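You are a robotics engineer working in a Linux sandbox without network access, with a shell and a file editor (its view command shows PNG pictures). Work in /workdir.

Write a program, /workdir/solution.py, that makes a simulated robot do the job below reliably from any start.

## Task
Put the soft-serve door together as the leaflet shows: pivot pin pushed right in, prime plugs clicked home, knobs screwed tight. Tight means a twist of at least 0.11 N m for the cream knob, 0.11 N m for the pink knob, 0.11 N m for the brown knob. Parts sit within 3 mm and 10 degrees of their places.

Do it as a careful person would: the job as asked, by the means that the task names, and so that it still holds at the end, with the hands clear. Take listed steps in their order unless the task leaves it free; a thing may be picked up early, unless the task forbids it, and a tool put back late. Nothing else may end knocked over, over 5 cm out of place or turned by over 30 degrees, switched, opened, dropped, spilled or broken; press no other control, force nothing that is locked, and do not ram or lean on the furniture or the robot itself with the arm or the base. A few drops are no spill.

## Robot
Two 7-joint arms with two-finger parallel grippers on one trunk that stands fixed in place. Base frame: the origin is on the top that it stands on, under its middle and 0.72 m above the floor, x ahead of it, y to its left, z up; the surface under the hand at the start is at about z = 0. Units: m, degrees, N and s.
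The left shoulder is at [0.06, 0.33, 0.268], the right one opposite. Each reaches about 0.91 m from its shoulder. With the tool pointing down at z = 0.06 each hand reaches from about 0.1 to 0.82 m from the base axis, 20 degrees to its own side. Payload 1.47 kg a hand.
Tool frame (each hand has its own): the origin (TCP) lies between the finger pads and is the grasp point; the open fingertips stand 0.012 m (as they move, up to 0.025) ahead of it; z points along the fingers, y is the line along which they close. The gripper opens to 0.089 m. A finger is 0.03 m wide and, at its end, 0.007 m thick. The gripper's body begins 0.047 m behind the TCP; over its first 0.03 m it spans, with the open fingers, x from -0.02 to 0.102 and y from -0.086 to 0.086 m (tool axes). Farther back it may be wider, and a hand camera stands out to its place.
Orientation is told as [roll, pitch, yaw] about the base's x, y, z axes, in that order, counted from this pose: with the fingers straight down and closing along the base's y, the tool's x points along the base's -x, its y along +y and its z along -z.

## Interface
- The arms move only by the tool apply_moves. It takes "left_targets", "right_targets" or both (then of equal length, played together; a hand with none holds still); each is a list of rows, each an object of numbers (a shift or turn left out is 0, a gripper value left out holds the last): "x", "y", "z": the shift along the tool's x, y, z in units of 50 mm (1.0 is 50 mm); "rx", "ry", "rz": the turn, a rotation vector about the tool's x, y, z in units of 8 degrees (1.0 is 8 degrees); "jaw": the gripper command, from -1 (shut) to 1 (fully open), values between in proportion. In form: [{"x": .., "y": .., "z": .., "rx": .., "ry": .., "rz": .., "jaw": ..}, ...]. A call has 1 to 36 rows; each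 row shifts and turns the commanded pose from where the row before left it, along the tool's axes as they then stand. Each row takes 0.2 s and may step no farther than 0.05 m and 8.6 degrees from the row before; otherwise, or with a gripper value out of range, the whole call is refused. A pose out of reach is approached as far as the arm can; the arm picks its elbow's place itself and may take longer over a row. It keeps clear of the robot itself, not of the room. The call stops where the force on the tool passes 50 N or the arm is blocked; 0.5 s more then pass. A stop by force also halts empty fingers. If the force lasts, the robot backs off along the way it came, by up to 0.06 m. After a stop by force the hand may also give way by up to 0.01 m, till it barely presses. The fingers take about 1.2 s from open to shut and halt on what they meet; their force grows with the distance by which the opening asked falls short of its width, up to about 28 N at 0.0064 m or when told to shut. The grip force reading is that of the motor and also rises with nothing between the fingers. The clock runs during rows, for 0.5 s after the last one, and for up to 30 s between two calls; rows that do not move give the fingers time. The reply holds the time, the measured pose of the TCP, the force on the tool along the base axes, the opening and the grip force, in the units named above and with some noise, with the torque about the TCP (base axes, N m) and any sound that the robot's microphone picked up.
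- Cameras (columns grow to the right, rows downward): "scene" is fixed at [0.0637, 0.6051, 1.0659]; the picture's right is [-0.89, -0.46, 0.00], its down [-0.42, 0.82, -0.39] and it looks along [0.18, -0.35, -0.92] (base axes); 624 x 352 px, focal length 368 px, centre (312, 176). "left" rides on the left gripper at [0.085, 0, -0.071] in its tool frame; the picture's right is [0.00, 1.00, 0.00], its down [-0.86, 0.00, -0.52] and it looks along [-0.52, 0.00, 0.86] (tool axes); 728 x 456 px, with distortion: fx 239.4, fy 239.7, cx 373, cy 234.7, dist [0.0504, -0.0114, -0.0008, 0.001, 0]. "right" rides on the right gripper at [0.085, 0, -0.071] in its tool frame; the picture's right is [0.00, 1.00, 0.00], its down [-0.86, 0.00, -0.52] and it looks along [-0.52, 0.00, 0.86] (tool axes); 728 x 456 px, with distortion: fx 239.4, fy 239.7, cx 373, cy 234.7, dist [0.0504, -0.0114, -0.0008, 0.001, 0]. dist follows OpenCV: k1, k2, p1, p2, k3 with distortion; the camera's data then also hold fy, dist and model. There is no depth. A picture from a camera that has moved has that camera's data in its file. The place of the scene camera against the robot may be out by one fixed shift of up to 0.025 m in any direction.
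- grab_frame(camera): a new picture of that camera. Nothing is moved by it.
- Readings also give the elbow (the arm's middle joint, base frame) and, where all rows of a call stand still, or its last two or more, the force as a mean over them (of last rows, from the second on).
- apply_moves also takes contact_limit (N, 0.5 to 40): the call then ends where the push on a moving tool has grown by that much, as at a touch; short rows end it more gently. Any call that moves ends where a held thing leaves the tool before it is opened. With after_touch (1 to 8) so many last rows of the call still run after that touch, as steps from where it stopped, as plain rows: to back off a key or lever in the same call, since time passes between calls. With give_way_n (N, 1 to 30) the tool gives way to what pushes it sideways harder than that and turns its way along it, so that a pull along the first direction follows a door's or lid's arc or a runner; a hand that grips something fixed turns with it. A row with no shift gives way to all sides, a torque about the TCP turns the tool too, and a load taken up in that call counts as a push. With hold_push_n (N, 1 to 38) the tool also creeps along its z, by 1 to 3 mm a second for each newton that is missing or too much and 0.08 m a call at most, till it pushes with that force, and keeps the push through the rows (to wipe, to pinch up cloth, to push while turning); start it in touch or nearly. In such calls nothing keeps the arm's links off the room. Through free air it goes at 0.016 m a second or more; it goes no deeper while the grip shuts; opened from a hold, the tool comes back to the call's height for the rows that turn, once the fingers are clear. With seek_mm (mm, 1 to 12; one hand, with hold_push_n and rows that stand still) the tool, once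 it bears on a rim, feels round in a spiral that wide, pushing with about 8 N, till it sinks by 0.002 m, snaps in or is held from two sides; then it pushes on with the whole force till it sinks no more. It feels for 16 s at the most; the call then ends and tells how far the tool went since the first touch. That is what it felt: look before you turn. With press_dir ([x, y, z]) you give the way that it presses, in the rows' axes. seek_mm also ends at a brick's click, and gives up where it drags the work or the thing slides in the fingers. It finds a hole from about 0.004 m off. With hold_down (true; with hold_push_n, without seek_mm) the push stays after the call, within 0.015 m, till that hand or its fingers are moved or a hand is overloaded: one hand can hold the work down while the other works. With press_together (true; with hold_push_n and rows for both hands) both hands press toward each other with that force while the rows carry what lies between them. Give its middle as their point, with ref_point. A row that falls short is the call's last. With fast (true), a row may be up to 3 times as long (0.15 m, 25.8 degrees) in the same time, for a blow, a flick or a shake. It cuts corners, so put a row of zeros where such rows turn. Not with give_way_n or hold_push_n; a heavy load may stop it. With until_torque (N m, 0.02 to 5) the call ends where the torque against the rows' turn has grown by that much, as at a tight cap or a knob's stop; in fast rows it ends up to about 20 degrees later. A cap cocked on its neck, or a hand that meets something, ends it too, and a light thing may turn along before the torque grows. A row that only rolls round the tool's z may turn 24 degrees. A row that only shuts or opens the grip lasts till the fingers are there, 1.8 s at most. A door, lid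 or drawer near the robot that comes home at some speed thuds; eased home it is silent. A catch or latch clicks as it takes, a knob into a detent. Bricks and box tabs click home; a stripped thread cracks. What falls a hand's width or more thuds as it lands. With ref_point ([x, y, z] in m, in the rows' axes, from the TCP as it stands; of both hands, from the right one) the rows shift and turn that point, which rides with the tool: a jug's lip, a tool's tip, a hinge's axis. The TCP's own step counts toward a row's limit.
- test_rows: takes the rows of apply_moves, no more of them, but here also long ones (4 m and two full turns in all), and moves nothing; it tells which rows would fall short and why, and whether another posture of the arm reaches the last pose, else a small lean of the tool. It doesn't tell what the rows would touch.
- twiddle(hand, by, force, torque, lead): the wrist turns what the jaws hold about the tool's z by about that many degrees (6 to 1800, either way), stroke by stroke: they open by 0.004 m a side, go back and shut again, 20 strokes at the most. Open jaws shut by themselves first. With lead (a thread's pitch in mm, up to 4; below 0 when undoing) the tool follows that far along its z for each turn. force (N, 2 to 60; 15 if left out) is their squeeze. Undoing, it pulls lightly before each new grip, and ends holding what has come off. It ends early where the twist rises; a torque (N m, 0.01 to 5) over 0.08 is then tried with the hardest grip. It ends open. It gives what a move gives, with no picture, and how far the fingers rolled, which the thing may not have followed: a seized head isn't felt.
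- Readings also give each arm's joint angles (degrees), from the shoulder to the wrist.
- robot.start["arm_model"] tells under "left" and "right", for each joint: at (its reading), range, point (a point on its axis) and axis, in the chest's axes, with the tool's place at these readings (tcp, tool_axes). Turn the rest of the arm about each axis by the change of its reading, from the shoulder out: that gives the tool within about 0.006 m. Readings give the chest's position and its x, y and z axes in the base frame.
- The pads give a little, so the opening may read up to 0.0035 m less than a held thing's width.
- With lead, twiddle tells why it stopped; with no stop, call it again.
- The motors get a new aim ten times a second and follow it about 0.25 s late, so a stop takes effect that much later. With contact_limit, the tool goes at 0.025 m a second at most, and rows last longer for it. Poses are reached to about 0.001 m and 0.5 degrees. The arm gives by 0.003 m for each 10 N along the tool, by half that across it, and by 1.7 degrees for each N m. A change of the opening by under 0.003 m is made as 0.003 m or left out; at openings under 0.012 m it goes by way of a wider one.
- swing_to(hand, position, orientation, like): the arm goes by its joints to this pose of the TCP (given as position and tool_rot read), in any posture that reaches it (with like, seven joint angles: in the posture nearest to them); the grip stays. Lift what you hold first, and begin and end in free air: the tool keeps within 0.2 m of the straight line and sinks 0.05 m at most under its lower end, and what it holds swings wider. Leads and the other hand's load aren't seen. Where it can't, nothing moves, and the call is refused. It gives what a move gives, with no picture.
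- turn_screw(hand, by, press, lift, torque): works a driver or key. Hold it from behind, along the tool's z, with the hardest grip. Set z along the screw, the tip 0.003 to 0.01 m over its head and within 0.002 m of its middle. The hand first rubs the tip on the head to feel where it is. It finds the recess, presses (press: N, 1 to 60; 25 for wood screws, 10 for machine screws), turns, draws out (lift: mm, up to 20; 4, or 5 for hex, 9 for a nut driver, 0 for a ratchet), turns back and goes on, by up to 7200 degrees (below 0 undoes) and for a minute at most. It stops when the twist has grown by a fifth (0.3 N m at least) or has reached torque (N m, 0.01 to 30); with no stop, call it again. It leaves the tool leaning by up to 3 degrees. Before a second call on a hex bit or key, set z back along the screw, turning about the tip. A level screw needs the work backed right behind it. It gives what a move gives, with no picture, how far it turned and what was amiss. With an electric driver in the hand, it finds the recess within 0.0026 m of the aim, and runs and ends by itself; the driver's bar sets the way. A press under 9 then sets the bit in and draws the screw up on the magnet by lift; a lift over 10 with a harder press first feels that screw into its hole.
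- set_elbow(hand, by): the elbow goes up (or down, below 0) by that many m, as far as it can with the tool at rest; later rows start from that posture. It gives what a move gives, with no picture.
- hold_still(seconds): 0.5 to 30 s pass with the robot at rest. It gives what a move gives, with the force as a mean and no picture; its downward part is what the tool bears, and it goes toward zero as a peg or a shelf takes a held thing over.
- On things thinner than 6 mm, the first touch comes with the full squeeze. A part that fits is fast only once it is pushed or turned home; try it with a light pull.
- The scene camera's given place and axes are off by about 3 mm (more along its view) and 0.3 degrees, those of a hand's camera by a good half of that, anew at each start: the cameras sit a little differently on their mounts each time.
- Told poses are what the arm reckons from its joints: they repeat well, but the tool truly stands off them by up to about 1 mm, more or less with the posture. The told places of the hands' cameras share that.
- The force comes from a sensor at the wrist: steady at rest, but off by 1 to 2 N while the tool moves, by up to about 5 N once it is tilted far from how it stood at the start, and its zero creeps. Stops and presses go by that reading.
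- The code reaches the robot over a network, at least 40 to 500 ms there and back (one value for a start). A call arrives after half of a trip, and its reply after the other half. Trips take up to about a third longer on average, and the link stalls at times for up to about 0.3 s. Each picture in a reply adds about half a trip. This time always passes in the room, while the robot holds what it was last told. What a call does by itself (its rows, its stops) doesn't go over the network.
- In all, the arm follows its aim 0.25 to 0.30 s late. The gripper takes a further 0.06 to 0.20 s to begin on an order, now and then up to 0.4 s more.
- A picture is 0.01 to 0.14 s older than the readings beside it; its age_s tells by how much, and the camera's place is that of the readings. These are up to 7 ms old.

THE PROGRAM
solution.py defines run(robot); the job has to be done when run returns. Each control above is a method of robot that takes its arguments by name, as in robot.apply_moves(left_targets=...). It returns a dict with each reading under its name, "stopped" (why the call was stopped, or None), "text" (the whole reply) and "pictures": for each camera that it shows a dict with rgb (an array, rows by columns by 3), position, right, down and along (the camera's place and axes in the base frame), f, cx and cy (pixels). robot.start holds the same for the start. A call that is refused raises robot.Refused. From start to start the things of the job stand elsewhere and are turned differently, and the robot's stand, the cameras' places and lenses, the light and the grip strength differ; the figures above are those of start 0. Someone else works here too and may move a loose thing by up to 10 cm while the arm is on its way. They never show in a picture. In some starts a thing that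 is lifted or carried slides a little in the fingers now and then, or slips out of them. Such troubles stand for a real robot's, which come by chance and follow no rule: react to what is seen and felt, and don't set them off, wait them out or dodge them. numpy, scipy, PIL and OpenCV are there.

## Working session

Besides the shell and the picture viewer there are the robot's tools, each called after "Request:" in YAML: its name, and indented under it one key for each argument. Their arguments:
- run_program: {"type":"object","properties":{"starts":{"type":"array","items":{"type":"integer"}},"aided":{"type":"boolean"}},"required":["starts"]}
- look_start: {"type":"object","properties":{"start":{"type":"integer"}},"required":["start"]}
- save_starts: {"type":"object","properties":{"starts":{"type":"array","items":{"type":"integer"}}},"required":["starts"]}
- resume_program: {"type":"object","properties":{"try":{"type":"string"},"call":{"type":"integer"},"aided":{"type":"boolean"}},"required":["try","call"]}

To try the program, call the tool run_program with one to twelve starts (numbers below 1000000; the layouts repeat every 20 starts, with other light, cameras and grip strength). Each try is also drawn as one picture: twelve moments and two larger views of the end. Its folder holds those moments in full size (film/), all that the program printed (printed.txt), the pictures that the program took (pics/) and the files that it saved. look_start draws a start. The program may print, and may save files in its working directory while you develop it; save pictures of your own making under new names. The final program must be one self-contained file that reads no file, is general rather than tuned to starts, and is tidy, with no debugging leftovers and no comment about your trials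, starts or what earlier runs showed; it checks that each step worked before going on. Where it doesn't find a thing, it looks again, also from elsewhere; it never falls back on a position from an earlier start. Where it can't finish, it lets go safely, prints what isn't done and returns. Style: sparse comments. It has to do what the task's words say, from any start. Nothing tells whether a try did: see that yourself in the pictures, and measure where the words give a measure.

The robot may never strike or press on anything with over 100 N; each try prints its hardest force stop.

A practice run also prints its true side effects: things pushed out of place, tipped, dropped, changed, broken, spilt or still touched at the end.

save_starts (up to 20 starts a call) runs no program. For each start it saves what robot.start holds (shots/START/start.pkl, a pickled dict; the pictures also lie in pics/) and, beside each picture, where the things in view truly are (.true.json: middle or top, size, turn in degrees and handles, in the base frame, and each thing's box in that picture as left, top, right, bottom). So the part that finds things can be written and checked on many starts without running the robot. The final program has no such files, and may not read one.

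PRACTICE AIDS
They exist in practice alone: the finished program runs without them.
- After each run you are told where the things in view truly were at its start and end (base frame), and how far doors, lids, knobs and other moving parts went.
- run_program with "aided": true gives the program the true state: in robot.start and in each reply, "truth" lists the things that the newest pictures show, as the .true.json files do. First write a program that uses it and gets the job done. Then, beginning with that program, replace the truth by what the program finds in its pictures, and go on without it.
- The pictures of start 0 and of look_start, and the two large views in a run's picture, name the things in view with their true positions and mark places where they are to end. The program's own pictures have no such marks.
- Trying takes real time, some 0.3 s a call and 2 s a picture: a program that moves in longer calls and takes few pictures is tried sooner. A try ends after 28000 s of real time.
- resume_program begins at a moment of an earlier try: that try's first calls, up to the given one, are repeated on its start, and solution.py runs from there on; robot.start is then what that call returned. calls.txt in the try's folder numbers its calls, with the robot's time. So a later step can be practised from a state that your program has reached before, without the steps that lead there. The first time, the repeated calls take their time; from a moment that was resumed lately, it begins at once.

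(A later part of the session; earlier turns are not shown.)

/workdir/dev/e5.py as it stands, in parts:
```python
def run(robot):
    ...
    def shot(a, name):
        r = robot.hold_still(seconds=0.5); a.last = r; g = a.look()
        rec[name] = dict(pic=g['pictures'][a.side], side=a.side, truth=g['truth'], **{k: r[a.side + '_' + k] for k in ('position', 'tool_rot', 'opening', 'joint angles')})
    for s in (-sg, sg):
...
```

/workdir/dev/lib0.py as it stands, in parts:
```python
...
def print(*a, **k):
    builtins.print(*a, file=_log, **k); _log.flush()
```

Request:
run_program:
  starts: [0,1,2,5,9,11,12,14,19]
  aided: true

```text
start 0: the program ran to its end; ended at 59 s after 40 calls; force stops 0; side effects: none; picture: runs/007_start0/film.png
truly, at the start (base frame, m): spout seal middle [0.327, 0.568, 0.021], turned -91.0 degrees; spout liner middle [0.169, 0.601, 0.052], turned -69.0 degrees; draw valve middle [0.117, 0.581, 0.048], turned -69.0 degrees; draw lever middle [0.22, 0.016, 0.042], turned -111.0 degrees; spout seal middle [0.326, 0.513, 0.021], turned -91.0 degrees; spout liner middle [0.189, 0.55, 0.052], turned -69.0 degrees; draw valve middle [0.137, 0.53, 0.048], turned -69.0 degrees; draw lever middle [0.2, -0.035, 0.042], turned -111.0 degrees; spout seal middle [0.325, 0.458, 0.021], turned -91.0 degrees; spout liner middle [0.208, 0.499, 0.052], turned -69.0 degrees; draw valve middle [0.157, 0.479, 0.048], turned -69.0 degrees; pivot pin middle [0.302, -0.077, 0.032], turned -7.0 degrees; cream knob middle [0.251, -0.055, 0.039], turned -111.0 degrees; pink knob middle [0.232, -0.106, 0.039], turned -111.0 degrees; brown knob middle [0.271, -0.003, 0.039], turned -111.0 degrees; prime plug middle [0.081, 0.538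, 0.039], turned -69.0 degrees
truly, at the end (base frame, m): spout seal middle [0.327, 0.568, 0.021], turned -91.0 degrees; spout liner middle [0.169, 0.601, 0.052], turned -69.0 degrees; draw valve middle [0.117, 0.581, 0.048], turned -69.0 degrees; draw lever middle [0.22, 0.016, 0.042], turned -111.0 degrees; spout seal middle [0.326, 0.513, 0.021], turned -91.0 degrees; spout liner middle [0.189, 0.55, 0.052], turned -69.0 degrees; draw valve middle [0.137, 0.53, 0.048], turned -69.0 degrees; draw lever middle [0.2, -0.035, 0.042], turned -111.0 degrees; spout seal middle [0.325, 0.458, 0.021], turned -91.0 degrees; spout liner middle [0.208, 0.499, 0.052], turned -69.0 degrees; draw valve middle [0.157, 0.479, 0.048], turned -69.0 degrees; draw lever middle [0.181, -0.087, 0.042], turned -111.0 degrees; pivot pin middle [0.302, -0.077, 0.032], turned -7.0 degrees; vanilla card middle [0.12, -0.047, 0.045], turned -111.0 degrees; chocolate card middle [0.149, 0.027, 0.045], turned -111.0 degrees; cream knob middle [0.251, -0.055, 0.039], turned -111.0 degrees

start 1: the program ran to its end; ended at 52 s after 40 calls; force stops 0; side effects: none; picture: runs/007_start1/film.png
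truly, at the start (base frame, m): spout seal middle [0.327, 0.556, 0.021], turned -109.0 degrees; spout liner middle [0.108, 0.602, 0.052], turned -76.0 degrees; draw valve middle [0.054, 0.589, 0.048], turned -76.0 degrees; draw lever middle [0.201, 0.01, 0.042], turned -77.0 degrees; spout seal middle [0.309, 0.504, 0.021], turned -109.0 degrees; spout liner middle [0.121, 0.549, 0.052], turned -76.0 degrees; draw valve middle [0.067, 0.536, 0.048], turned -76.0 degrees; draw lever middle [0.213, -0.044, 0.042], turned -77.0 degrees; spout seal middle [0.291, 0.452, 0.021], turned -109.0 degrees; spout liner middle [0.134, 0.495, 0.052], turned -76.0 degrees; draw valve middle [0.08, 0.482, 0.048], turned -76.0 degrees; draw lever middle [0.225, -0.098, 0.042], turned -77.0 degrees; pivot pin middle [0.321, -0.023, 0.032], turned 26.0 degrees; vanilla card middle [0.153, -0.099, 0.045], turned -77.0 degrees; chocolate card middle [0.136, -0.02, 0.045], turned -77.0 degrees; cream knob middle [0.266, -0.032, 0.039], turned -77.0 degrees
truly, at the end (base frame, m): draw lever middle [0.201, 0.01, 0.042], turned -77.0 degrees; spout seal middle [0.309, 0.504, 0.021], turned -109.0 degrees; draw lever middle [0.213, -0.044, 0.042], turned -77.0 degrees; spout seal middle [0.291, 0.452, 0.021], turned -109.0 degrees; draw lever middle [0.225, -0.098, 0.042], turned -77.0 degrees; pivot pin middle [0.321, -0.023, 0.032], turned 26.0 degrees; vanilla card middle [0.153, -0.099, 0.045], turned -77.0 degrees; chocolate card middle [0.136, -0.02, 0.045], turned -77.0 degrees; cream knob middle [0.266, -0.032, 0.039], turned -77.0 degrees; pink knob middle [0.278, -0.086, 0.039], turned -77.0 degrees; brown knob middle [0.254, 0.021, 0.039], turned -77.0 degrees; lever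 rack middle [0.232, -0.04, 0.018], turned -77.0 degrees; door leaflet middle [0.522, 0.255, 0.133], turned -81.0 degrees

start 2: the program ran to its end; ended at 52 s after 40 calls; force stops 0; side effects: none; picture: runs/007_start2/film.png
truly, at the start (base frame, m): spout seal middle [0.232, 0.609, 0.021], turned -89.0 degrees; spout liner middle [0.119, 0.59, 0.052], turned -83.0 degrees; draw valve middle [0.065, 0.584, 0.048], turned -83.0 degrees; draw lever middle [0.213, -0.021, 0.042], turned -115.0 degrees; spout seal middle [0.233, 0.554, 0.021], turned -89.0 degrees; spout liner middle [0.126, 0.536, 0.052], turned -83.0 degrees; draw valve middle [0.071, 0.529, 0.048], turned -83.0 degrees; draw lever middle [0.19, -0.071, 0.042], turned -115.0 degrees; spout seal middle [0.233, 0.499, 0.021], turned -89.0 degrees; spout liner middle [0.133, 0.481, 0.052], turned -83.0 degrees; draw valve middle [0.078, 0.475, 0.048], turned -83.0 degrees; pivot pin middle [0.287, -0.121, 0.032], turned -12.0 degrees; cream knob middle [0.239, -0.095, 0.039], turned -115.0 degrees; pink knob middle [0.215, -0.144, 0.039], turned -115.0 degrees; prime plug middle [0.018, 0.551, 0.039], turned -83.0 degrees; prime plug middle [0.025, 0.495, 0.039], turned -83.0 degrees
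truly, at the end (base frame, m): spout seal middle [0.232, 0.609, 0.021], turned -89.0 degrees; spout liner middle [0.119, 0.59, 0.052], turned -83.0 degrees; draw valve middle [0.065, 0.584, 0.048], turned -83.0 degrees; draw lever middle [0.213, -0.021, 0.042], turned -115.0 degrees; spout seal middle [0.233, 0.554, 0.021], turned -89.0 degrees; spout liner middle [0.126, 0.536, 0.052], turned -83.0 degrees; draw valve middle [0.071, 0.529, 0.048], turned -83.0 degrees; draw lever middle [0.19, -0.071, 0.042], turned -115.0 degrees; spout seal middle [0.233, 0.499, 0.021], turned -89.0 degrees; spout liner middle [0.133, 0.481, 0.052], turned -83.0 degrees; draw valve middle [0.078, 0.475, 0.048], turned -83.0 degrees; draw lever middle [0.166, -0.121, 0.042], turned -115.0 degrees; pivot pin middle [0.287, -0.121, 0.032], turned -12.0 degrees; vanilla card middle [0.109, -0.077, 0.045], turned -115.0 degrees; chocolate card middle [0.143, -0.005, 0.045], turned -115.0 degrees; cream knob middle [0.239, -0.095, 0.039], turned -115.0 degrees

start 5: the program ran to its end; ended at 50 s after 40 calls; force stops 0; side effects: none; picture: runs/007_start5/film.png
truly, at the start (base frame, m): spout seal middle [0.384, 0.04, 0.021], turned -109.0 degrees; spout liner middle [0.215, 0.117, 0.052], turned -88.0 degrees; draw valve middle [0.16, 0.115, 0.048], turned -88.0 degrees; draw lever middle [0.192, -0.467, 0.042], turned -98.0 degrees; spout seal middle [0.366, -0.012, 0.021], turned -109.0 degrees; spout liner middle [0.217, 0.062, 0.052], turned -88.0 degrees; draw valve middle [0.162, 0.06, 0.048], turned -88.0 degrees; draw lever middle [0.184, -0.522, 0.042], turned -98.0 degrees; spout seal middle [0.348, -0.064, 0.021], turned -109.0 degrees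; draw valve middle [0.164, 0.005, 0.048], turned -88.0 degrees; draw lever middle [0.176, -0.576, 0.042], turned -98.0 degrees; pivot pin middle [0.292, -0.541, 0.032], turned 5.0 degrees; vanilla card middle [0.108, -0.551, 0.045], turned -98.0 degrees; chocolate card middle [0.12, -0.472, 0.045], turned -98.0 degrees; cream knob middle [0.238, -0.53, 0.039], turned -98.0 degrees; pink knob middle [0.23, -0.584, 0.039], turned -98.0 degrees
truly, at the end (base frame, m): spout seal middle [0.384, 0.04, 0.021], turned -109.0 degrees; spout liner middle [0.215, 0.117, 0.052], turned -88.0 degrees; draw valve middle [0.16, 0.115, 0.048], turned -88.0 degrees; draw lever middle [0.192, -0.467, 0.042], turned -98.0 degrees; spout seal middle [0.366, -0.012, 0.021], turned -109.0 degrees; spout liner middle [0.217, 0.062, 0.052], turned -88.0 degrees; draw valve middle [0.162, 0.06, 0.048], turned -88.0 degrees; draw lever middle [0.184, -0.522, 0.042], turned -98.0 degrees; spout seal middle [0.348, -0.064, 0.021], turned -109.0 degrees; spout liner middle [0.219, 0.007, 0.052], turned -88.0 degrees; draw valve middle [0.164, 0.005, 0.048], turned -88.0 degrees; draw lever middle [0.176, -0.576, 0.042], turned -98.0 degrees; pivot pin middle [0.292, -0.541, 0.032], turned 5.0 degrees; vanilla card middle [0.108, -0.551, 0.045], turned -98.0 degrees; chocolate card middle [0.12, -0.472, 0.045], turned -98.0 degrees; cream knob middle [0.238, -0.53, 0.039], turned -98.0 degrees

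start 9: the program ran to its end; ended at 48 s after 40 calls; force stops 0; side effects: none; picture: runs/007_start9/film.png
truly, at the start (base frame, m): spout seal middle [0.369, 0.078, 0.021], turned -85.0 degrees; spout liner middle [0.224, 0.051, 0.052], turned -104.0 degrees; draw valve middle [0.17, 0.064, 0.048], turned -104.0 degrees; draw lever middle [0.181, -0.512, 0.042], turned -88.0 degrees; spout seal middle [0.373, 0.024, 0.021], turned -85.0 degrees; spout liner middle [0.21, -0.002, 0.052], turned -104.0 degrees; draw valve middle [0.157, 0.011, 0.048], turned -104.0 degrees; draw lever middle [0.183, -0.567, 0.042], turned -88.0 degrees; spout seal middle [0.378, -0.031, 0.021], turned -85.0 degrees; spout liner middle [0.197, -0.056, 0.052], turned -104.0 degrees; draw valve middle [0.143, -0.042, 0.048], turned -104.0 degrees; draw lever middle [0.185, -0.622, 0.042], turned -88.0 degrees; pivot pin middle [0.293, -0.566, 0.032], turned 16.0 degrees; vanilla card middle [0.114, -0.61, 0.045], turned -88.0 degrees; chocolate card middle [0.111, -0.53, 0.045], turned -88.0 degrees; cream knob middle [0.238, -0.565, 0.039], turned -88.0 degrees
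truly, at the end (base frame, m): spout seal middle [0.369, 0.078, 0.021], turned -85.0 degrees; spout liner middle [0.224, 0.051, 0.052], turned -104.0 degrees; draw valve middle [0.17, 0.064, 0.048], turned -104.0 degrees; draw lever middle [0.181, -0.512, 0.042], turned -88.0 degrees; spout seal middle [0.373, 0.024, 0.021], turned -85.0 degrees; spout liner middle [0.21, -0.002, 0.052], turned -104.0 degrees; draw valve middle [0.157, 0.011, 0.048], turned -104.0 degrees; draw lever middle [0.183, -0.567, 0.042], turned -88.0 degrees; spout seal middle [0.378, -0.031, 0.021], turned -85.0 degrees; spout liner middle [0.197, -0.056, 0.052], turned -104.0 degrees; draw valve middle [0.143, -0.042, 0.048], turned -104.0 degrees; draw lever middle [0.185, -0.622, 0.042], turned -88.0 degrees; pivot pin middle [0.293, -0.566, 0.032], turned 16.0 degrees; vanilla card middle [0.114, -0.61, 0.045], turned -88.0 degrees; chocolate card middle [0.111, -0.53, 0.045], turned -88.0 degrees; cream knob middle [0.238, -0.565, 0.039], turned -88.0 degrees

start 11: the program ran to its end; ended at 58 s after 40 calls; force stops 0; side effects: none; picture: runs/007_start11/film.png
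truly, at the start (base frame, m): spout seal middle [0.334, 0.102, 0.021], turned -94.0 degrees; spout liner middle [0.239, 0.134, 0.052], turned -93.0 degrees; draw valve middle [0.184, 0.136, 0.048], turned -93.0 degrees; draw lever middle [0.154, -0.511, 0.042], turned -90.0 degrees; spout seal middle [0.33, 0.047, 0.021], turned -94.0 degrees; spout liner middle [0.237, 0.079, 0.052], turned -93.0 degrees; draw valve middle [0.182, 0.081, 0.048], turned -93.0 degrees; draw lever middle [0.154, -0.566, 0.042], turned -90.0 degrees; spout seal middle [0.327, -0.008, 0.021], turned -94.0 degrees; spout liner middle [0.234, 0.024, 0.052], turned -93.0 degrees; draw valve middle [0.179, 0.026, 0.048], turned -93.0 degrees; draw lever middle [0.155, -0.621, 0.042], turned -90.0 degrees; pivot pin middle [0.264, -0.569, 0.032], turned 14.0 degrees; vanilla card middle [0.084, -0.606, 0.045], turned -90.0 degrees; chocolate card middle [0.084, -0.526, 0.045], turned -90.0 degrees; cream knob middle [0.209, -0.566, 0.039], turned -90.0 degrees
truly, at the end (base frame, m): spout seal middle [0.334, 0.102, 0.021], turned -94.0 degrees; spout liner middle [0.239, 0.134, 0.052], turned -93.0 degrees; draw valve middle [0.184, 0.136, 0.048], turned -93.0 degrees; draw lever middle [0.154, -0.511, 0.042], turned -90.0 degrees; spout seal middle [0.33, 0.047, 0.021], turned -94.0 degrees; spout liner middle [0.237, 0.079, 0.052], turned -93.0 degrees; draw valve middle [0.182, 0.081, 0.048], turned -93.0 degrees; draw lever middle [0.154, -0.566, 0.042], turned -90.0 degrees; spout seal middle [0.327, -0.008, 0.021], turned -94.0 degrees; spout liner middle [0.234, 0.024, 0.052], turned -93.0 degrees; draw valve middle [0.179, 0.026, 0.048], turned -93.0 degrees; draw lever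 middle [0.155, -0.621, 0.042], turned -90.0 degrees; pivot pin middle [0.264, -0.569, 0.032], turned 14.0 degrees; vanilla card middle [0.084, -0.606, 0.045], turned -90.0 degrees; chocolate card middle [0.084, -0.526, 0.045], turned -90.0 degrees; cream knob middle [0.209, -0.566, 0.039], turned -90.0 degrees

start 12: the program ran to its end; ended at 48 s after 40 calls; force stops 0; side effects: none; picture: runs/007_start12/film.png
truly, at the start (base frame, m): spout seal middle [0.325, 0.109, 0.021], turned -84.0 degrees; spout liner middle [0.237, 0.13, 0.052], turned -102.0 degrees; draw valve middle [0.183, 0.141, 0.048], turned -102.0 degrees; draw lever middle [0.285, -0.44, 0.042], turned -92.0 degrees; spout seal middle [0.331, 0.055, 0.021], turned -84.0 degrees; spout liner middle [0.225, 0.076, 0.052], turned -102.0 degrees; draw valve middle [0.171, 0.088, 0.048], turned -102.0 degrees; draw lever middle [0.283, -0.495, 0.042], turned -92.0 degrees; spout seal middle [0.337, 0.0, 0.021], turned -84.0 degrees; spout liner middle [0.214, 0.022, 0.052], turned -102.0 degrees; draw valve middle [0.16, 0.034, 0.048], turned -102.0 degrees; draw lever middle [0.282, -0.55, 0.042], turned -92.0 degrees; pivot pin middle [0.393, -0.501, 0.032], turned 12.0 degrees; vanilla card middle [0.212, -0.533, 0.045], turned -92.0 degrees; chocolate card middle [0.214, -0.453, 0.045], turned -92.0 degrees; cream knob middle [0.338, -0.497, 0.039], turned -92.0 degrees
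truly, at the end (base frame, m): spout seal middle [0.325, 0.109, 0.021], turned -84.0 degrees; spout liner middle [0.237, 0.13, 0.052], turned -102.0 degrees; draw valve middle [0.183, 0.141, 0.048], turned -102.0 degrees; draw lever middle [0.285, -0.44, 0.042], turned -92.0 degrees; spout seal middle [0.331, 0.055, 0.021], turned -84.0 degrees; spout liner middle [0.225, 0.076, 0.052], turned -102.0 degrees; draw valve middle [0.171, 0.088, 0.048], turned -102.0 degrees; draw lever middle [0.283, -0.495, 0.042], turned -92.0 degrees; spout seal middle [0.337, 0.0, 0.021], turned -84.0 degrees; spout liner middle [0.214, 0.022, 0.052], turned -102.0 degrees; draw valve middle [0.16, 0.034, 0.048], turned -102.0 degrees; draw lever middle [0.282, -0.55, 0.042], turned -92.0 degrees; pivot pin middle [0.393, -0.501, 0.032], turned 12.0 degrees; vanilla card middle [0.212, -0.533, 0.045], turned -92.0 degrees; chocolate card middle [0.214, -0.453, 0.045], turned -92.0 degrees; cream knob middle [0.338, -0.497, 0.039], turned -92.0 degrees

start 14: the program ran to its end; ended at 47 s after 40 calls; force stops 0; side effects: none; picture: runs/007_start14/film.png
truly, at the start (base frame, m): spout seal middle [0.327, 0.18, 0.021], turned -89.0 degrees; spout liner middle [0.188, 0.196, 0.052], turned -71.0 degrees; draw valve middle [0.136, 0.178, 0.048], turned -71.0 degrees; draw lever middle [0.21, -0.424, 0.042], turned -71.0 degrees; spout seal middle [0.327, 0.125, 0.021], turned -89.0 degrees; spout liner middle [0.206, 0.144, 0.052], turned -71.0 degrees; draw valve middle [0.154, 0.126, 0.048], turned -71.0 degrees; draw lever middle [0.227, -0.476, 0.042], turned -71.0 degrees; spout seal middle [0.328, 0.07, 0.021], turned -89.0 degrees; spout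 liner middle [0.224, 0.091, 0.052], turned -71.0 degrees; draw valve middle [0.172, 0.074, 0.048], turned -71.0 degrees; draw lever middle [0.245, -0.528, 0.042], turned -71.0 degrees; pivot pin middle [0.332, -0.444, 0.032], turned 33.0 degrees; vanilla card middle [0.173, -0.537, 0.045], turned -71.0 degrees; chocolate card middle [0.148, -0.461, 0.045], turned -71.0 degrees; cream knob middle [0.279, -0.458, 0.039], turned -71.0 degrees
truly, at the end (base frame, m): spout seal middle [0.327, 0.18, 0.021], turned -89.0 degrees; spout liner middle [0.188, 0.196, 0.052], turned -71.0 degrees; draw valve middle [0.136, 0.178, 0.048], turned -71.0 degrees; draw lever middle [0.21, -0.424, 0.042], turned -71.0 degrees; spout seal middle [0.327, 0.125, 0.021], turned -89.0 degrees; spout liner middle [0.206, 0.144, 0.052], turned -71.0 degrees; draw valve middle [0.154, 0.126, 0.048], turned -71.0 degrees; draw lever middle [0.227, -0.476, 0.042], turned -71.0 degrees; spout seal middle [0.328, 0.07, 0.021], turned -89.0 degrees; spout liner middle [0.224, 0.091, 0.052], turned -71.0 degrees; draw valve middle [0.172, 0.074, 0.048], turned -71.0 degrees; draw lever middle [0.245, -0.528, 0.042], turned -71.0 degrees; pivot pin middle [0.332, -0.444, 0.032], turned 33.0 degrees; vanilla card middle [0.173, -0.537, 0.045], turned -71.0 degrees; chocolate card middle [0.148, -0.461, 0.045], turned -71.0 degrees; cream knob middle [0.279, -0.458, 0.039], turned -71.0 degrees

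start 19: the program ran to its end; ended at 46 s after 40 calls; force stops 0; side effects: none; picture: runs/007_start19/film.png
truly, at the start (base frame, m): spout seal middle [0.432, 0.09, 0.021], turned -101.0 degrees; spout liner middle [0.232, 0.055, 0.052], turned -96.0 degrees; draw valve middle [0.178, 0.061, 0.048], turned -96.0 degrees; draw lever middle [0.107, -0.527, 0.042], turned -70.0 degrees; spout seal middle [0.421, 0.036, 0.021], turned -101.0 degrees; spout liner middle [0.226, 0.0, 0.052], turned -96.0 degrees; draw valve middle [0.172, 0.006, 0.048], turned -96.0 degrees; draw lever middle [0.126, -0.579, 0.042], turned -70.0 degrees; spout seal middle [0.411, -0.018, 0.021], turned -101.0 degrees; spout liner middle [0.22, -0.055, 0.052], turned -96.0 degrees; draw valve middle [0.166, -0.049, 0.048], turned -96.0 degrees; draw lever middle [0.144, -0.63, 0.042], turned -70.0 degrees; pivot pin middle [0.23, -0.544, 0.032], turned 34.0 degrees; vanilla card middle [0.073, -0.64, 0.045], turned -70.0 degrees; chocolate card middle [0.046, -0.565, 0.045], turned -70.0 degrees; cream knob middle [0.177, -0.56, 0.039], turned -70.0 degrees
truly, at the end (base frame, m): spout seal middle [0.432, 0.09, 0.021], turned -101.0 degrees; spout liner middle [0.232, 0.055, 0.052], turned -96.0 degrees; draw valve middle [0.178, 0.061, 0.048], turned -96.0 degrees; draw lever middle [0.107, -0.527, 0.042], turned -70.0 degrees; spout seal middle [0.421, 0.036, 0.021], turned -101.0 degrees; spout liner middle [0.226, 0.0, 0.052], turned -96.0 degrees; draw valve middle [0.172, 0.006, 0.048], turned -96.0 degrees; draw lever middle [0.126, -0.579, 0.042], turned -70.0 degrees; spout seal middle [0.411, -0.018, 0.021], turned -101.0 degrees;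 spout liner middle [0.22, -0.055, 0.052], turned -96.0 degrees; draw valve middle [0.166, -0.049, 0.048], turned -96.0 degrees; draw lever middle [0.144, -0.63, 0.042], turned -70.0 degrees; pivot pin middle [0.23, -0.544, 0.032], turned 34.0 degrees; vanilla card middle [0.073, -0.64, 0.045], turned -70.0 degrees; chocolate card middle [0.046, -0.565, 0.045], turned -70.0 degrees; cream knob middle [0.177, -0.56, 0.039], turned -70.0 degrees
```

```bash
cd /workdir; ls runs; grep -v "None [0-9.]*$" runs/*/log.txt | grep -v 006_ | cut -c1-250
```

```text
002_start14
003_start0
004_start0
005_start0
006_start0
007_start0
007_start1
007_start11
007_start12
007_start14
007_start19
007_start2
007_start5
007_start9
```

```bash
cd /workdir; cat > tmp/t.py <<'E'
import pickle,cv2,numpy as np
ims=[]
for s in (0,1,2,5,9,11,12,14,19):
    d=pickle.load(open(f'runs/007_start{s}/rec.pkl','rb'))
    ims.append(d['rec']['over1']['pic']['rgb'][30:370,60:690,::-1])
    for t in d['truth']:
        if s in(0,1,5) and not any(k in t['name'] for k in ('spout seal','liner','draw','knob','card','pin','plug')): print(s,t)
cv2.imwrite('tmp/a.png',np.vstack([np.hstack(ims[i:i+3]) for i in (0,3,6)]))
d=pickle.load(open(f'runs/007_start12/rec.pkl','rb'))
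print([(k,v['opening']) for k,v in d['rec'].items()])
cv2.imwrite('tmp/b.png',np.vstack([np.hstack([cv2.resize((255*(d['rec'][k]['pic']['rgb'][200:456,130:600,::-1]/255)**0.6).astype('uint8'),None,fx=1.7,fy=1.7,interpolation=cv2.INTER_CUBIC) for k in r]) for r in (('door-120','jaw0'),('jaw-0.6','jaw-1'))]))
E
python3 tmp/t.py
```

```text
[('over-1', 0.0888), ('over1', 0.0888), ('door180', 0.0888), ('door120', 0.0888), ('door-120', 0.0888), ('jaw0', 0.0439), ('jaw-0.6', 0.0179), ('jaw-1', 0.0), ('spout seal', 0.0888), ('draw valve', 0.0888), ('draw lever', 0.0888)]
```

View /workdir/tmp/a.png

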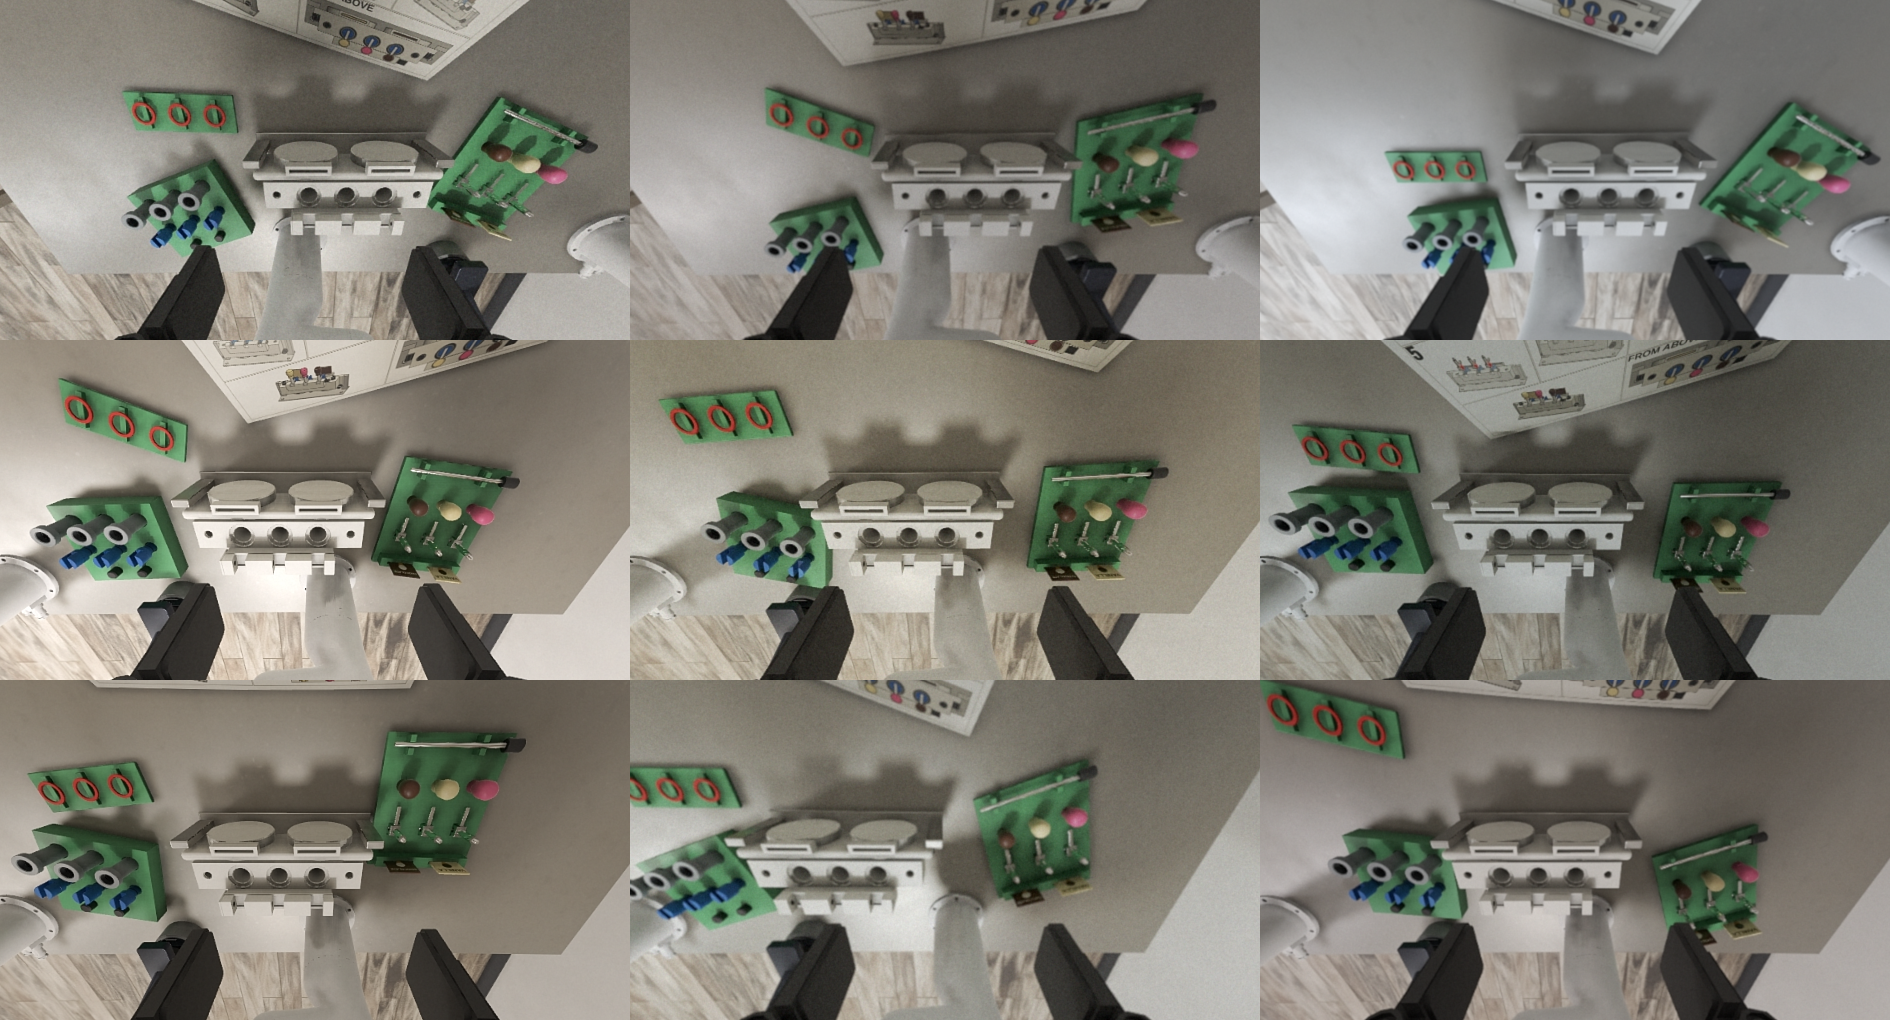

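View /workdir/tmp/b.png

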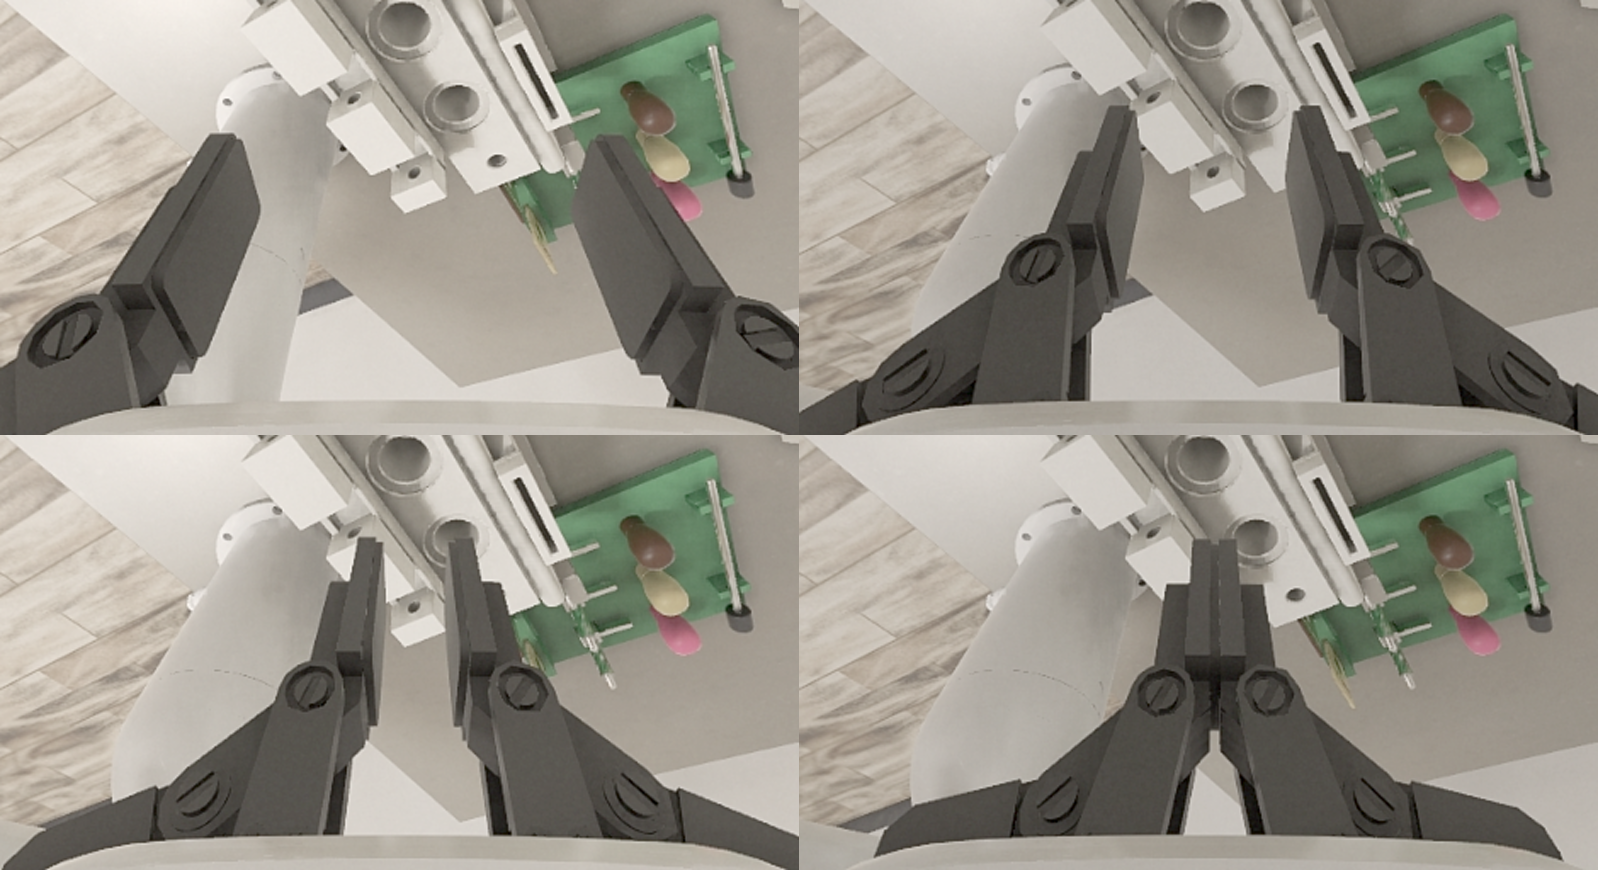

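```bash
cd /workdir; cat > dev/vision.py <<'E'
MM = 0.001
X, Y, Z = np.eye(3)


def pose(p=(0, 0, 0), turn=(0, 0, 0)):
    """A 4 x 4 pose from a place (m) and a rotation vector (degrees)."""
    T = np.eye(4)
    T[:3, :3] = Rotation.from_rotvec(np.radians(turn)).as_matrix()
    T[:3, 3] = p
    return T


def at(x=0.0, y=0.0, z=0.0, yaw=0.0):
    """A level pose from millimetres and degrees."""
    return pose(np.array([x, y, z]) * MM, (0, 0, yaw))


def nudge(v):
    """A small pose change: three shifts (mm) and three turns (degrees)."""
    return pose(np.asarray(v[:3]) * MM, v[3:])


def inv(T):
    out = np.eye(4)
    out[:3, :3] = T[:3, :3].T
    out[:3, 3] = -T[:3, :3].T @ T[:3, 3]
    return out


def carry(T, points):
    return np.asarray(points) @ T[:3, :3].T + T[:3, 3]


def apart(A, B):
    """B as seen from A: shifts in mm, turns in degrees."""
    D = inv(A) @ B
    return np.r_[D[:3, 3] / MM, np.degrees(Rotation.from_matrix(D[:3, :3]).as_rotvec())]


def heading(T):
    return np.degrees(np.arctan2(T[1, 0], T[0, 0]))


class Shape:
    """Edges to match in pictures, and the solids that hide edges. Given in mm."""

    def __init__(self, spacing=3.0):
        self.spacing = spacing
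        self.marks = np.zeros((0, 6))
        self.flanks = np.zeros((0, 5))
        self.boxes = []
        self.drums = []

    def line(self, a, b):
        a, b = np.array(a, float), np.array(b, float)
        n = max(1, int(np.linalg.norm(b - a) / self.spacing))
        points = a + np.outer((np.arange(n) + 1) / (n + 1), b - a)
        self.marks = np.r_[self.marks, np.c_[points, np.tile((b - a) / np.linalg.norm(b - a), (n, 1))]]
        return self

    def loop(self, *corners):
        for a, b in zip(corners, corners[1:] + corners[:1]):
            self.line(a, b)
        return self

    def frame(self, x0, x1, y0, y1, z):
        return self.loop((x0, y0, z), (x1, y0, z), (x1, y1, z), (x0, y1, z))

    def ring(self, centre, r, u=X, v=Y):
        a = np.linspace(0, 2 * np.pi, max(16, 4 * int(2 * r / self.spacing)), endpoint=False)[:, None]
        self.marks = np.r_[self.marks, np.c_[centre + r * (np.cos(a) * u + np.sin(a) * v), np.cos(a) * v - np.sin(a) * u]]
        return self

    def solid(self, x0, x1, y0, y1, z0, z1):
        self.boxes.append(np.sort([[x0, y0, z0], [x1, y1, z1]], axis=0))
        return self

    def box(self, x0, x1, y0, y1, z0, z1, foot=False):
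        for x in (x0, x1):
            for y in (y0, y1):
                self.line((x, y, z0), (x, y, z1))
        for z in (z0, z1) if foot else (z1,):
            self.frame(x0, x1, y0, y1, z)
        return self.solid(x0, x1, y0, y1, z0, z1)

    def lathe(self, *profile, x=0.0, y=0.0):
        """A body of revolution about z, from (radius, height) pairs going upward."""
        for (r0, z0), (r1, z1) in zip(profile, profile[1:]):
            if z1 > z0:
                n = max(1, int(1.5 * np.hypot(r1 - r0, z1 - z0) / self.spacing))
                t = (np.arange(n) + 0.5) / n
                rows = [(x, y, r0 + s * (r1 - r0), z0 + s * (z1 - z0), (r1 - r0) / (z1 - z0)) for s in t]
                self.flanks = np.r_[self.flanks, rows]
                self.drums.append((x, y, min(r0, r1), z0, z1))
        return self

    def edges(self, eye):
        """Edge points and tangents (m) for an eye in the shape's frame, and which of them can show."""
        x, y, r, z, k = self.flanks.T
        ex, ey, ez = eye / MM
        c = (r + k * (ez - z)) / np.hypot(ex - x, ey - y)
        out, real = [self.marks], [np.ones(len(self.marks), bool)]
        for side in (-1, 1):
            a = np.arctan2(ey - y, ex - x) + side * np.arccos(np.clip(c, -1, 1))
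            out.append(np.c_[x + r * np.cos(a), y + r * np.sin(a), z, k * np.cos(a), k * np.sin(a), np.ones(len(z))])
            real.append(np.abs(c) < 0.98)
        out = np.vstack(out)
        return out[:, :3] * MM, out[:, 3:], np.concatenate(real)

    def hides(self, eye, points, grow=-0.25):
        """Which points lie behind this shape's solids, made larger by grow (mm)."""
        o = eye / MM
        d = points / MM - o
        d[np.abs(d) < 1e-9] = 1e-9
        hidden = np.zeros(len(points), bool)
        for lo, hi in self.boxes:
            a, b = (lo - grow - o) / d, (hi + grow - o) / d
            near, far = np.minimum(a, b).max(1), np.maximum(a, b).min(1)
            hidden |= (near < far) & (near < 1) & (far > 0)
        dd = d[:, 0] ** 2 + d[:, 1] ** 2
        for x, y, r, z0, z1 in self.drums:
            mid = -(d[:, :2] @ (o[:2] - (x, y))) / dd
            gap = mid ** 2 - (np.sum((o[:2] - (x, y)) ** 2) - (r + grow) ** 2) / dd
            half = np.sqrt(np.maximum(gap, 0))
            a, b = (z0 - grow - o[2]) / d[:, 2], (z1 + grow - o[2]) / d[:, 2]
            near, far = np.maximum(mid - half, np.minimum(a, b)), np.minimum(mid + half, np.maximum(a, b))
            hidden |= (gap > 0) & (near < far) & (near < 1) & (far > 0)
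        return hidden


class View:
    """One picture of a hand camera, with the hand's state when it was taken."""

    def __init__(self, pic, tool, opening):
        self.rgb = cv2.GaussianBlur(pic['rgb'].astype(np.float32) / 255, (0, 0), 0.6)
        self.tool, self.opening = tool, opening
        u, _, vt = np.linalg.svd(np.c_[pic['right'], pic['down'], pic['along']])
        self.told = np.eye(4)
        self.told[:3, :3], self.told[:3, 3] = u @ vt, pic['position']
        self.eye = self.told
        self.focal = np.array([pic['f'], pic.get('fy', pic['f'])])
        self.centre = np.array([pic['cx'], pic['cy']])
        self.dist = np.array(pic.get('dist', np.zeros(5)), float)

    def pixels(self, local):
        """Pixels of points given in the camera's frame."""
        k1, k2, p1, p2, k3 = self.dist
        x, y = np.clip(local[..., :2] / np.maximum(local[..., 2:], 1e-3), -1.9, 1.9).T
        r2 = x * x + y * y
        s = 1 + r2 * (k1 + r2 * (k2 + r2 * k3))
        bent = np.array([x * s + 2 * p1 * x * y + p2 * (r2 + 2 * x * x), y * s + p1 * (r2 + 2 * y * y) + 2 * p2 * x * y])
        return bent.T * self.focal + self.centre

    def project(self, points):
        return self.pixels(carry(inv(self.eye), points))

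    def inside(self, uv, margin=6):
        h, w = self.rgb.shape[:2]
        return (uv[..., 0] > margin) & (uv[..., 0] < w - margin) & (uv[..., 1] > margin) & (uv[..., 1] < h - margin)

    def sample(self, uv, image=None):
        image = self.rgb if image is None else image
        flat = uv.reshape(-1, 2).astype(np.float32)
        pad = np.r_[flat, np.zeros((-len(flat) % 512, 2), np.float32)].reshape(-1, 512, 2)
        out = cv2.remap(image, pad, None, cv2.INTER_LINEAR, borderMode=cv2.BORDER_REPLICATE)
        return out.reshape((-1,) + image.shape[2:])[:len(flat)].reshape(uv.shape[:-1] + image.shape[2:])

    def contrast(self, uv, normal, offsets):
        """Edge strength across each point's normal, at each offset (px)."""
        tangent = normal[:, ::-1] * (1, -1)
        s = np.r_[offsets[0] - 0.5, offsets, offsets[-1] + 0.5]
        grid = uv[:, None, None] + s[:, None, None] * normal[:, None, None] + np.array([[-1.5], [0], [1.5]]) * tangent[:, None, None]
        colour = self.sample(grid).mean(2)
        step = colour[:, 2:] - colour[:, :-2]
        grey = step.mean(2)
        tint = np.linalg.norm(step - grey[..., None], axis=2)
        return np.hypot(grey, 1.5 * tint) / (colour[:, 1:-1].mean(2) + 0.25)
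E
cat > tmp/off.py <<'E'
# offline helpers: shape fitting with free parameters
import numpy as np, cv2, pickle, json, glob
from scipy.spatial.transform import Rotation
exec(open('/workdir/dev/vision.py').read())
np.set_printoptions(precision=2,suppress=True,linewidth=170)
DOWN=np.diag([-1.,1,-1])
def told_tool(p,rpy):
    T=np.eye(4); T[:3,:3]=Rotation.from_euler('xyz',rpy,degrees=True).as_matrix()@DOWN; T[:3,3]=p; return T
def recview(r): return View(r['pic'],told_tool(r['position'],r['tool_rot']),r['opening'])
def fileview(path,opening=0.0888,mount=None):
    d=json.load(open(path+'.json')); d['rgb']=cv2.imread(path+'.png')[...,::-1]
    v=View(d,None,opening); v.name=path
    if mount is not None: v.tool=v.told@inv(mount)
    return v
E
cat > tmp/t.py <<'E'
exec(open('tmp/off.py').read())
for s in (0,1,2,5,9,11):
    d=pickle.load(open(f'runs/007_start{s}/rec.pkl','rb'))
    for side in ('left','right'):
        M=np.array([apart(v.tool,v.told) for v in [recview(r) for r in d['rec'].values() if r['side']==side]])
        print(s,side,M.mean(0),M.std(0))
E
python3 tmp/t.py
```

```text
0 left [ 84.85   0.06 -70.34 -24.37 -24.37  87.59] [0.15 0.08 0.17 0.05 0.04 0.02]
0 right [ 84.9   -0.52 -70.9  -24.36 -24.36  87.63] [0. 0. 0. 0. 0. 0.]
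1 left [ 84.98   0.04 -70.45 -24.37 -24.43  87.64] [0.2  0.11 0.15 0.05 0.05 0.02]
1 right [ 85.27   0.55 -70.45 -24.42 -24.49  87.64] [0. 0. 0. 0. 0. 0.]
2 left [ 85.13  -0.03 -70.35 -24.4  -24.46  87.58] [0.16 0.2  0.14 0.04 0.03 0.02]
2 right [ 85.42   0.6  -70.85 -24.39 -24.41  87.54] [0. 0. 0. 0. 0. 0.]
5 left [ 85.3    0.27 -70.5  -24.36 -24.45  87.58] [0. 0. 0. 0. 0. 0.]
5 right [ 85.09   0.47 -70.52 -24.39 -24.42  87.59] [0.38 0.15 0.11 0.02 0.04 0.02]
9 left [ 85.15  -0.1  -70.3  -24.37 -24.41  87.61] [0. 0. 0. 0. 0. 0.]
9 right [ 85.3    0.44 -70.46 -24.36 -24.41  87.61] [0.31 0.28 0.16 0.03 0.03 0.03]
11 left [ 85.12  -0.25 -70.35 -24.44 -24.42  87.6 ] [0. 0. 0. 0. 0. 0.]
11 right [ 84.45   0.27 -70.54 -24.4  -24.44  87.63] [0.34 0.41 0.15 0.03 0.03 0.04]
```

```bash
cd /workdir; cat > tmp/t.py <<'E'
exec(open('tmp/off.py').read())
for s in (0,11):
    d=pickle.load(open(f'runs/007_start{s}/rec.pkl','rb'))
    for k,r in d['rec'].items():
        v=recview(r); a=apart(v.tool,v.told)
        print(s,k.ljust(11),r['side'][0],a[:3]-[85,0,-71],'base',v.tool[:3,:3]@(a[:3]-[85,0,-71]),a[3:],r['tool_rot'],r['position'])
E
python3 tmp/t.py
```

```text
0 over-1      r [-0.1  -0.52  0.1 ] base [-0.1   0.52 -0.1 ] [-24.36 -24.36  87.63] [-0.1, 0.0, 180.0] [0.32, -0.2998, 0.3596]
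0 over1       l [-0.15  0.2   0.3 ] base [-0.15 -0.2  -0.3 ] [-24.33 -24.36  87.62] [0.2, -0.2, 179.9] [0.3199, 0.2999, 0.3597]
0 door180     l [-0.22 -0.05  0.55] base [-0.22  0.05 -0.55] [-24.33 -24.35  87.6 ] [0.0, -0.1, 179.9] [0.2398, 0.2495, 0.23]
0 door120     l [0.09 0.16 0.55] base [-0.09 -0.16 -0.55] [-24.28 -24.42  87.59] [0.0, -0.1, 120.1] [0.2401, 0.2498, 0.2298]
0 door-120    l [-0.28  0.06  0.8 ] base [-0.09 -0.27 -0.8 ] [-24.4  -24.39  87.59] [0.1, 0.0, -120.0] [0.2402, 0.2502, 0.2307]
0 jaw0        l [-0.28  0.06  0.8 ] base [-0.09 -0.27 -0.8 ] [-24.39 -24.39  87.59] [0.1, 0.0, -120.0] [0.2402, 0.2502, 0.2306]
0 jaw-0.6     l [-0.28  0.06  0.8 ] base [-0.09 -0.27 -0.8 ] [-24.39 -24.39  87.59] [0.1, 0.0, -120.0] [0.2402, 0.2502, 0.2306]
0 jaw-1       l [-0.28 -0.07  0.7 ] base [-0.2  -0.21 -0.7 ] [-24.47 -24.32  87.62] [0.0, 0.0, -120.0] [0.2402, 0.2502, 0.2305]
0 spout seal  l [-0.01 -0.01  0.85] base [-0.02  0.01 -0.85] [-24.4  -24.31  87.56] [0.1, -0.1, 179.1] [0.326, 0.5138, 0.1598]
0 draw valve  l [-0.2  0.1  0.5] base [-0.15 -0.16 -0.5 ] [-24.42 -24.34  87.59] [0.0, 0.0, -159.0] [0.1373, 0.53, 0.16]
0 draw lever  l [0.09 0.11 0.7 ] base [ 0.05 -0.14 -0.7 ] [-24.32 -24.41  87.6 ] [0.0, 0.0, 159.0] [0.2005, -0.0349, 0.1598]
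11 over-1      l [ 0.12 -0.25  0.65] base [ 0.12  0.25 -0.65] [-24.44 -24.42  87.6 ] [0.0, 0.1, 179.9] [0.32, 0.3001, 0.36]
11 over1       r [-0.98  0.63  0.35] base [-0.98 -0.63 -0.35] [-24.38 -24.45  87.58] [-0.1, 0.1, 179.9] [0.3204, -0.2998, 0.3597]
11 door180     r [-0.48  0.53  0.55] base [-0.48 -0.53 -0.55] [-24.39 -24.45  87.58] [-0.1, 0.1, 179.9] [0.2398, -0.2502, 0.2303]
11 door120     r [0.33 0.88 0.4 ] base [-0.59 -0.73 -0.4 ] [-24.44 -24.44  87.66] [-0.1, 0.0, 120.0] [0.2401, -0.2502, 0.2301]
11 door-120    r [-0.67 -0.2   0.55] base [-0.51 -0.48 -0.55] [-24.41 -24.46  87.66] [0.0, 0.1, -119.9] [0.2401, -0.25, 0.2298]
11 jaw0        r [-0.79 -0.2   0.4 ] base [-0.57 -0.59 -0.4 ] [-24.33 -24.38  87.67] [0.0, 0.0, -119.9] [0.2401, -0.25, 0.2298]
11 jaw-0.6     r [-0.67 -0.2   0.65] base [-0.51 -0.48 -0.65] [-24.41 -24.46  87.66] [0.0, 0.1, -119.9] [0.2401, -0.25, 0.2298]
11 jaw-1       r [-0.67 -0.2   0.65] base [-0.51 -0.48 -0.65] [-24.41 -24.46  87.66] [0.0, 0.1, -119.9] [0.2401, -0.25, 0.2298]
11 spout seal  r [-0.54  0.57  0.15] base [-0.58 -0.53 -0.15] [-24.42 -24.48  87.59] [0.0, 0.1, 176.1] [0.3303, 0.0461, 0.1596]
11 draw valve  r [-0.35  0.65  0.35] base [-0.38 -0.62 -0.35] [-24.42 -24.43  87.64] [-0.1, -0.1, 176.8] [0.1828, 0.0802, 0.1604]
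11 draw lever  r [-0.68  0.22  0.55] base [-0.68 -0.22 -0.55] [-24.35 -24.37  87.63] [-0.1, 0.1, -179.9] [0.1548, -0.566, 0.1605]
```

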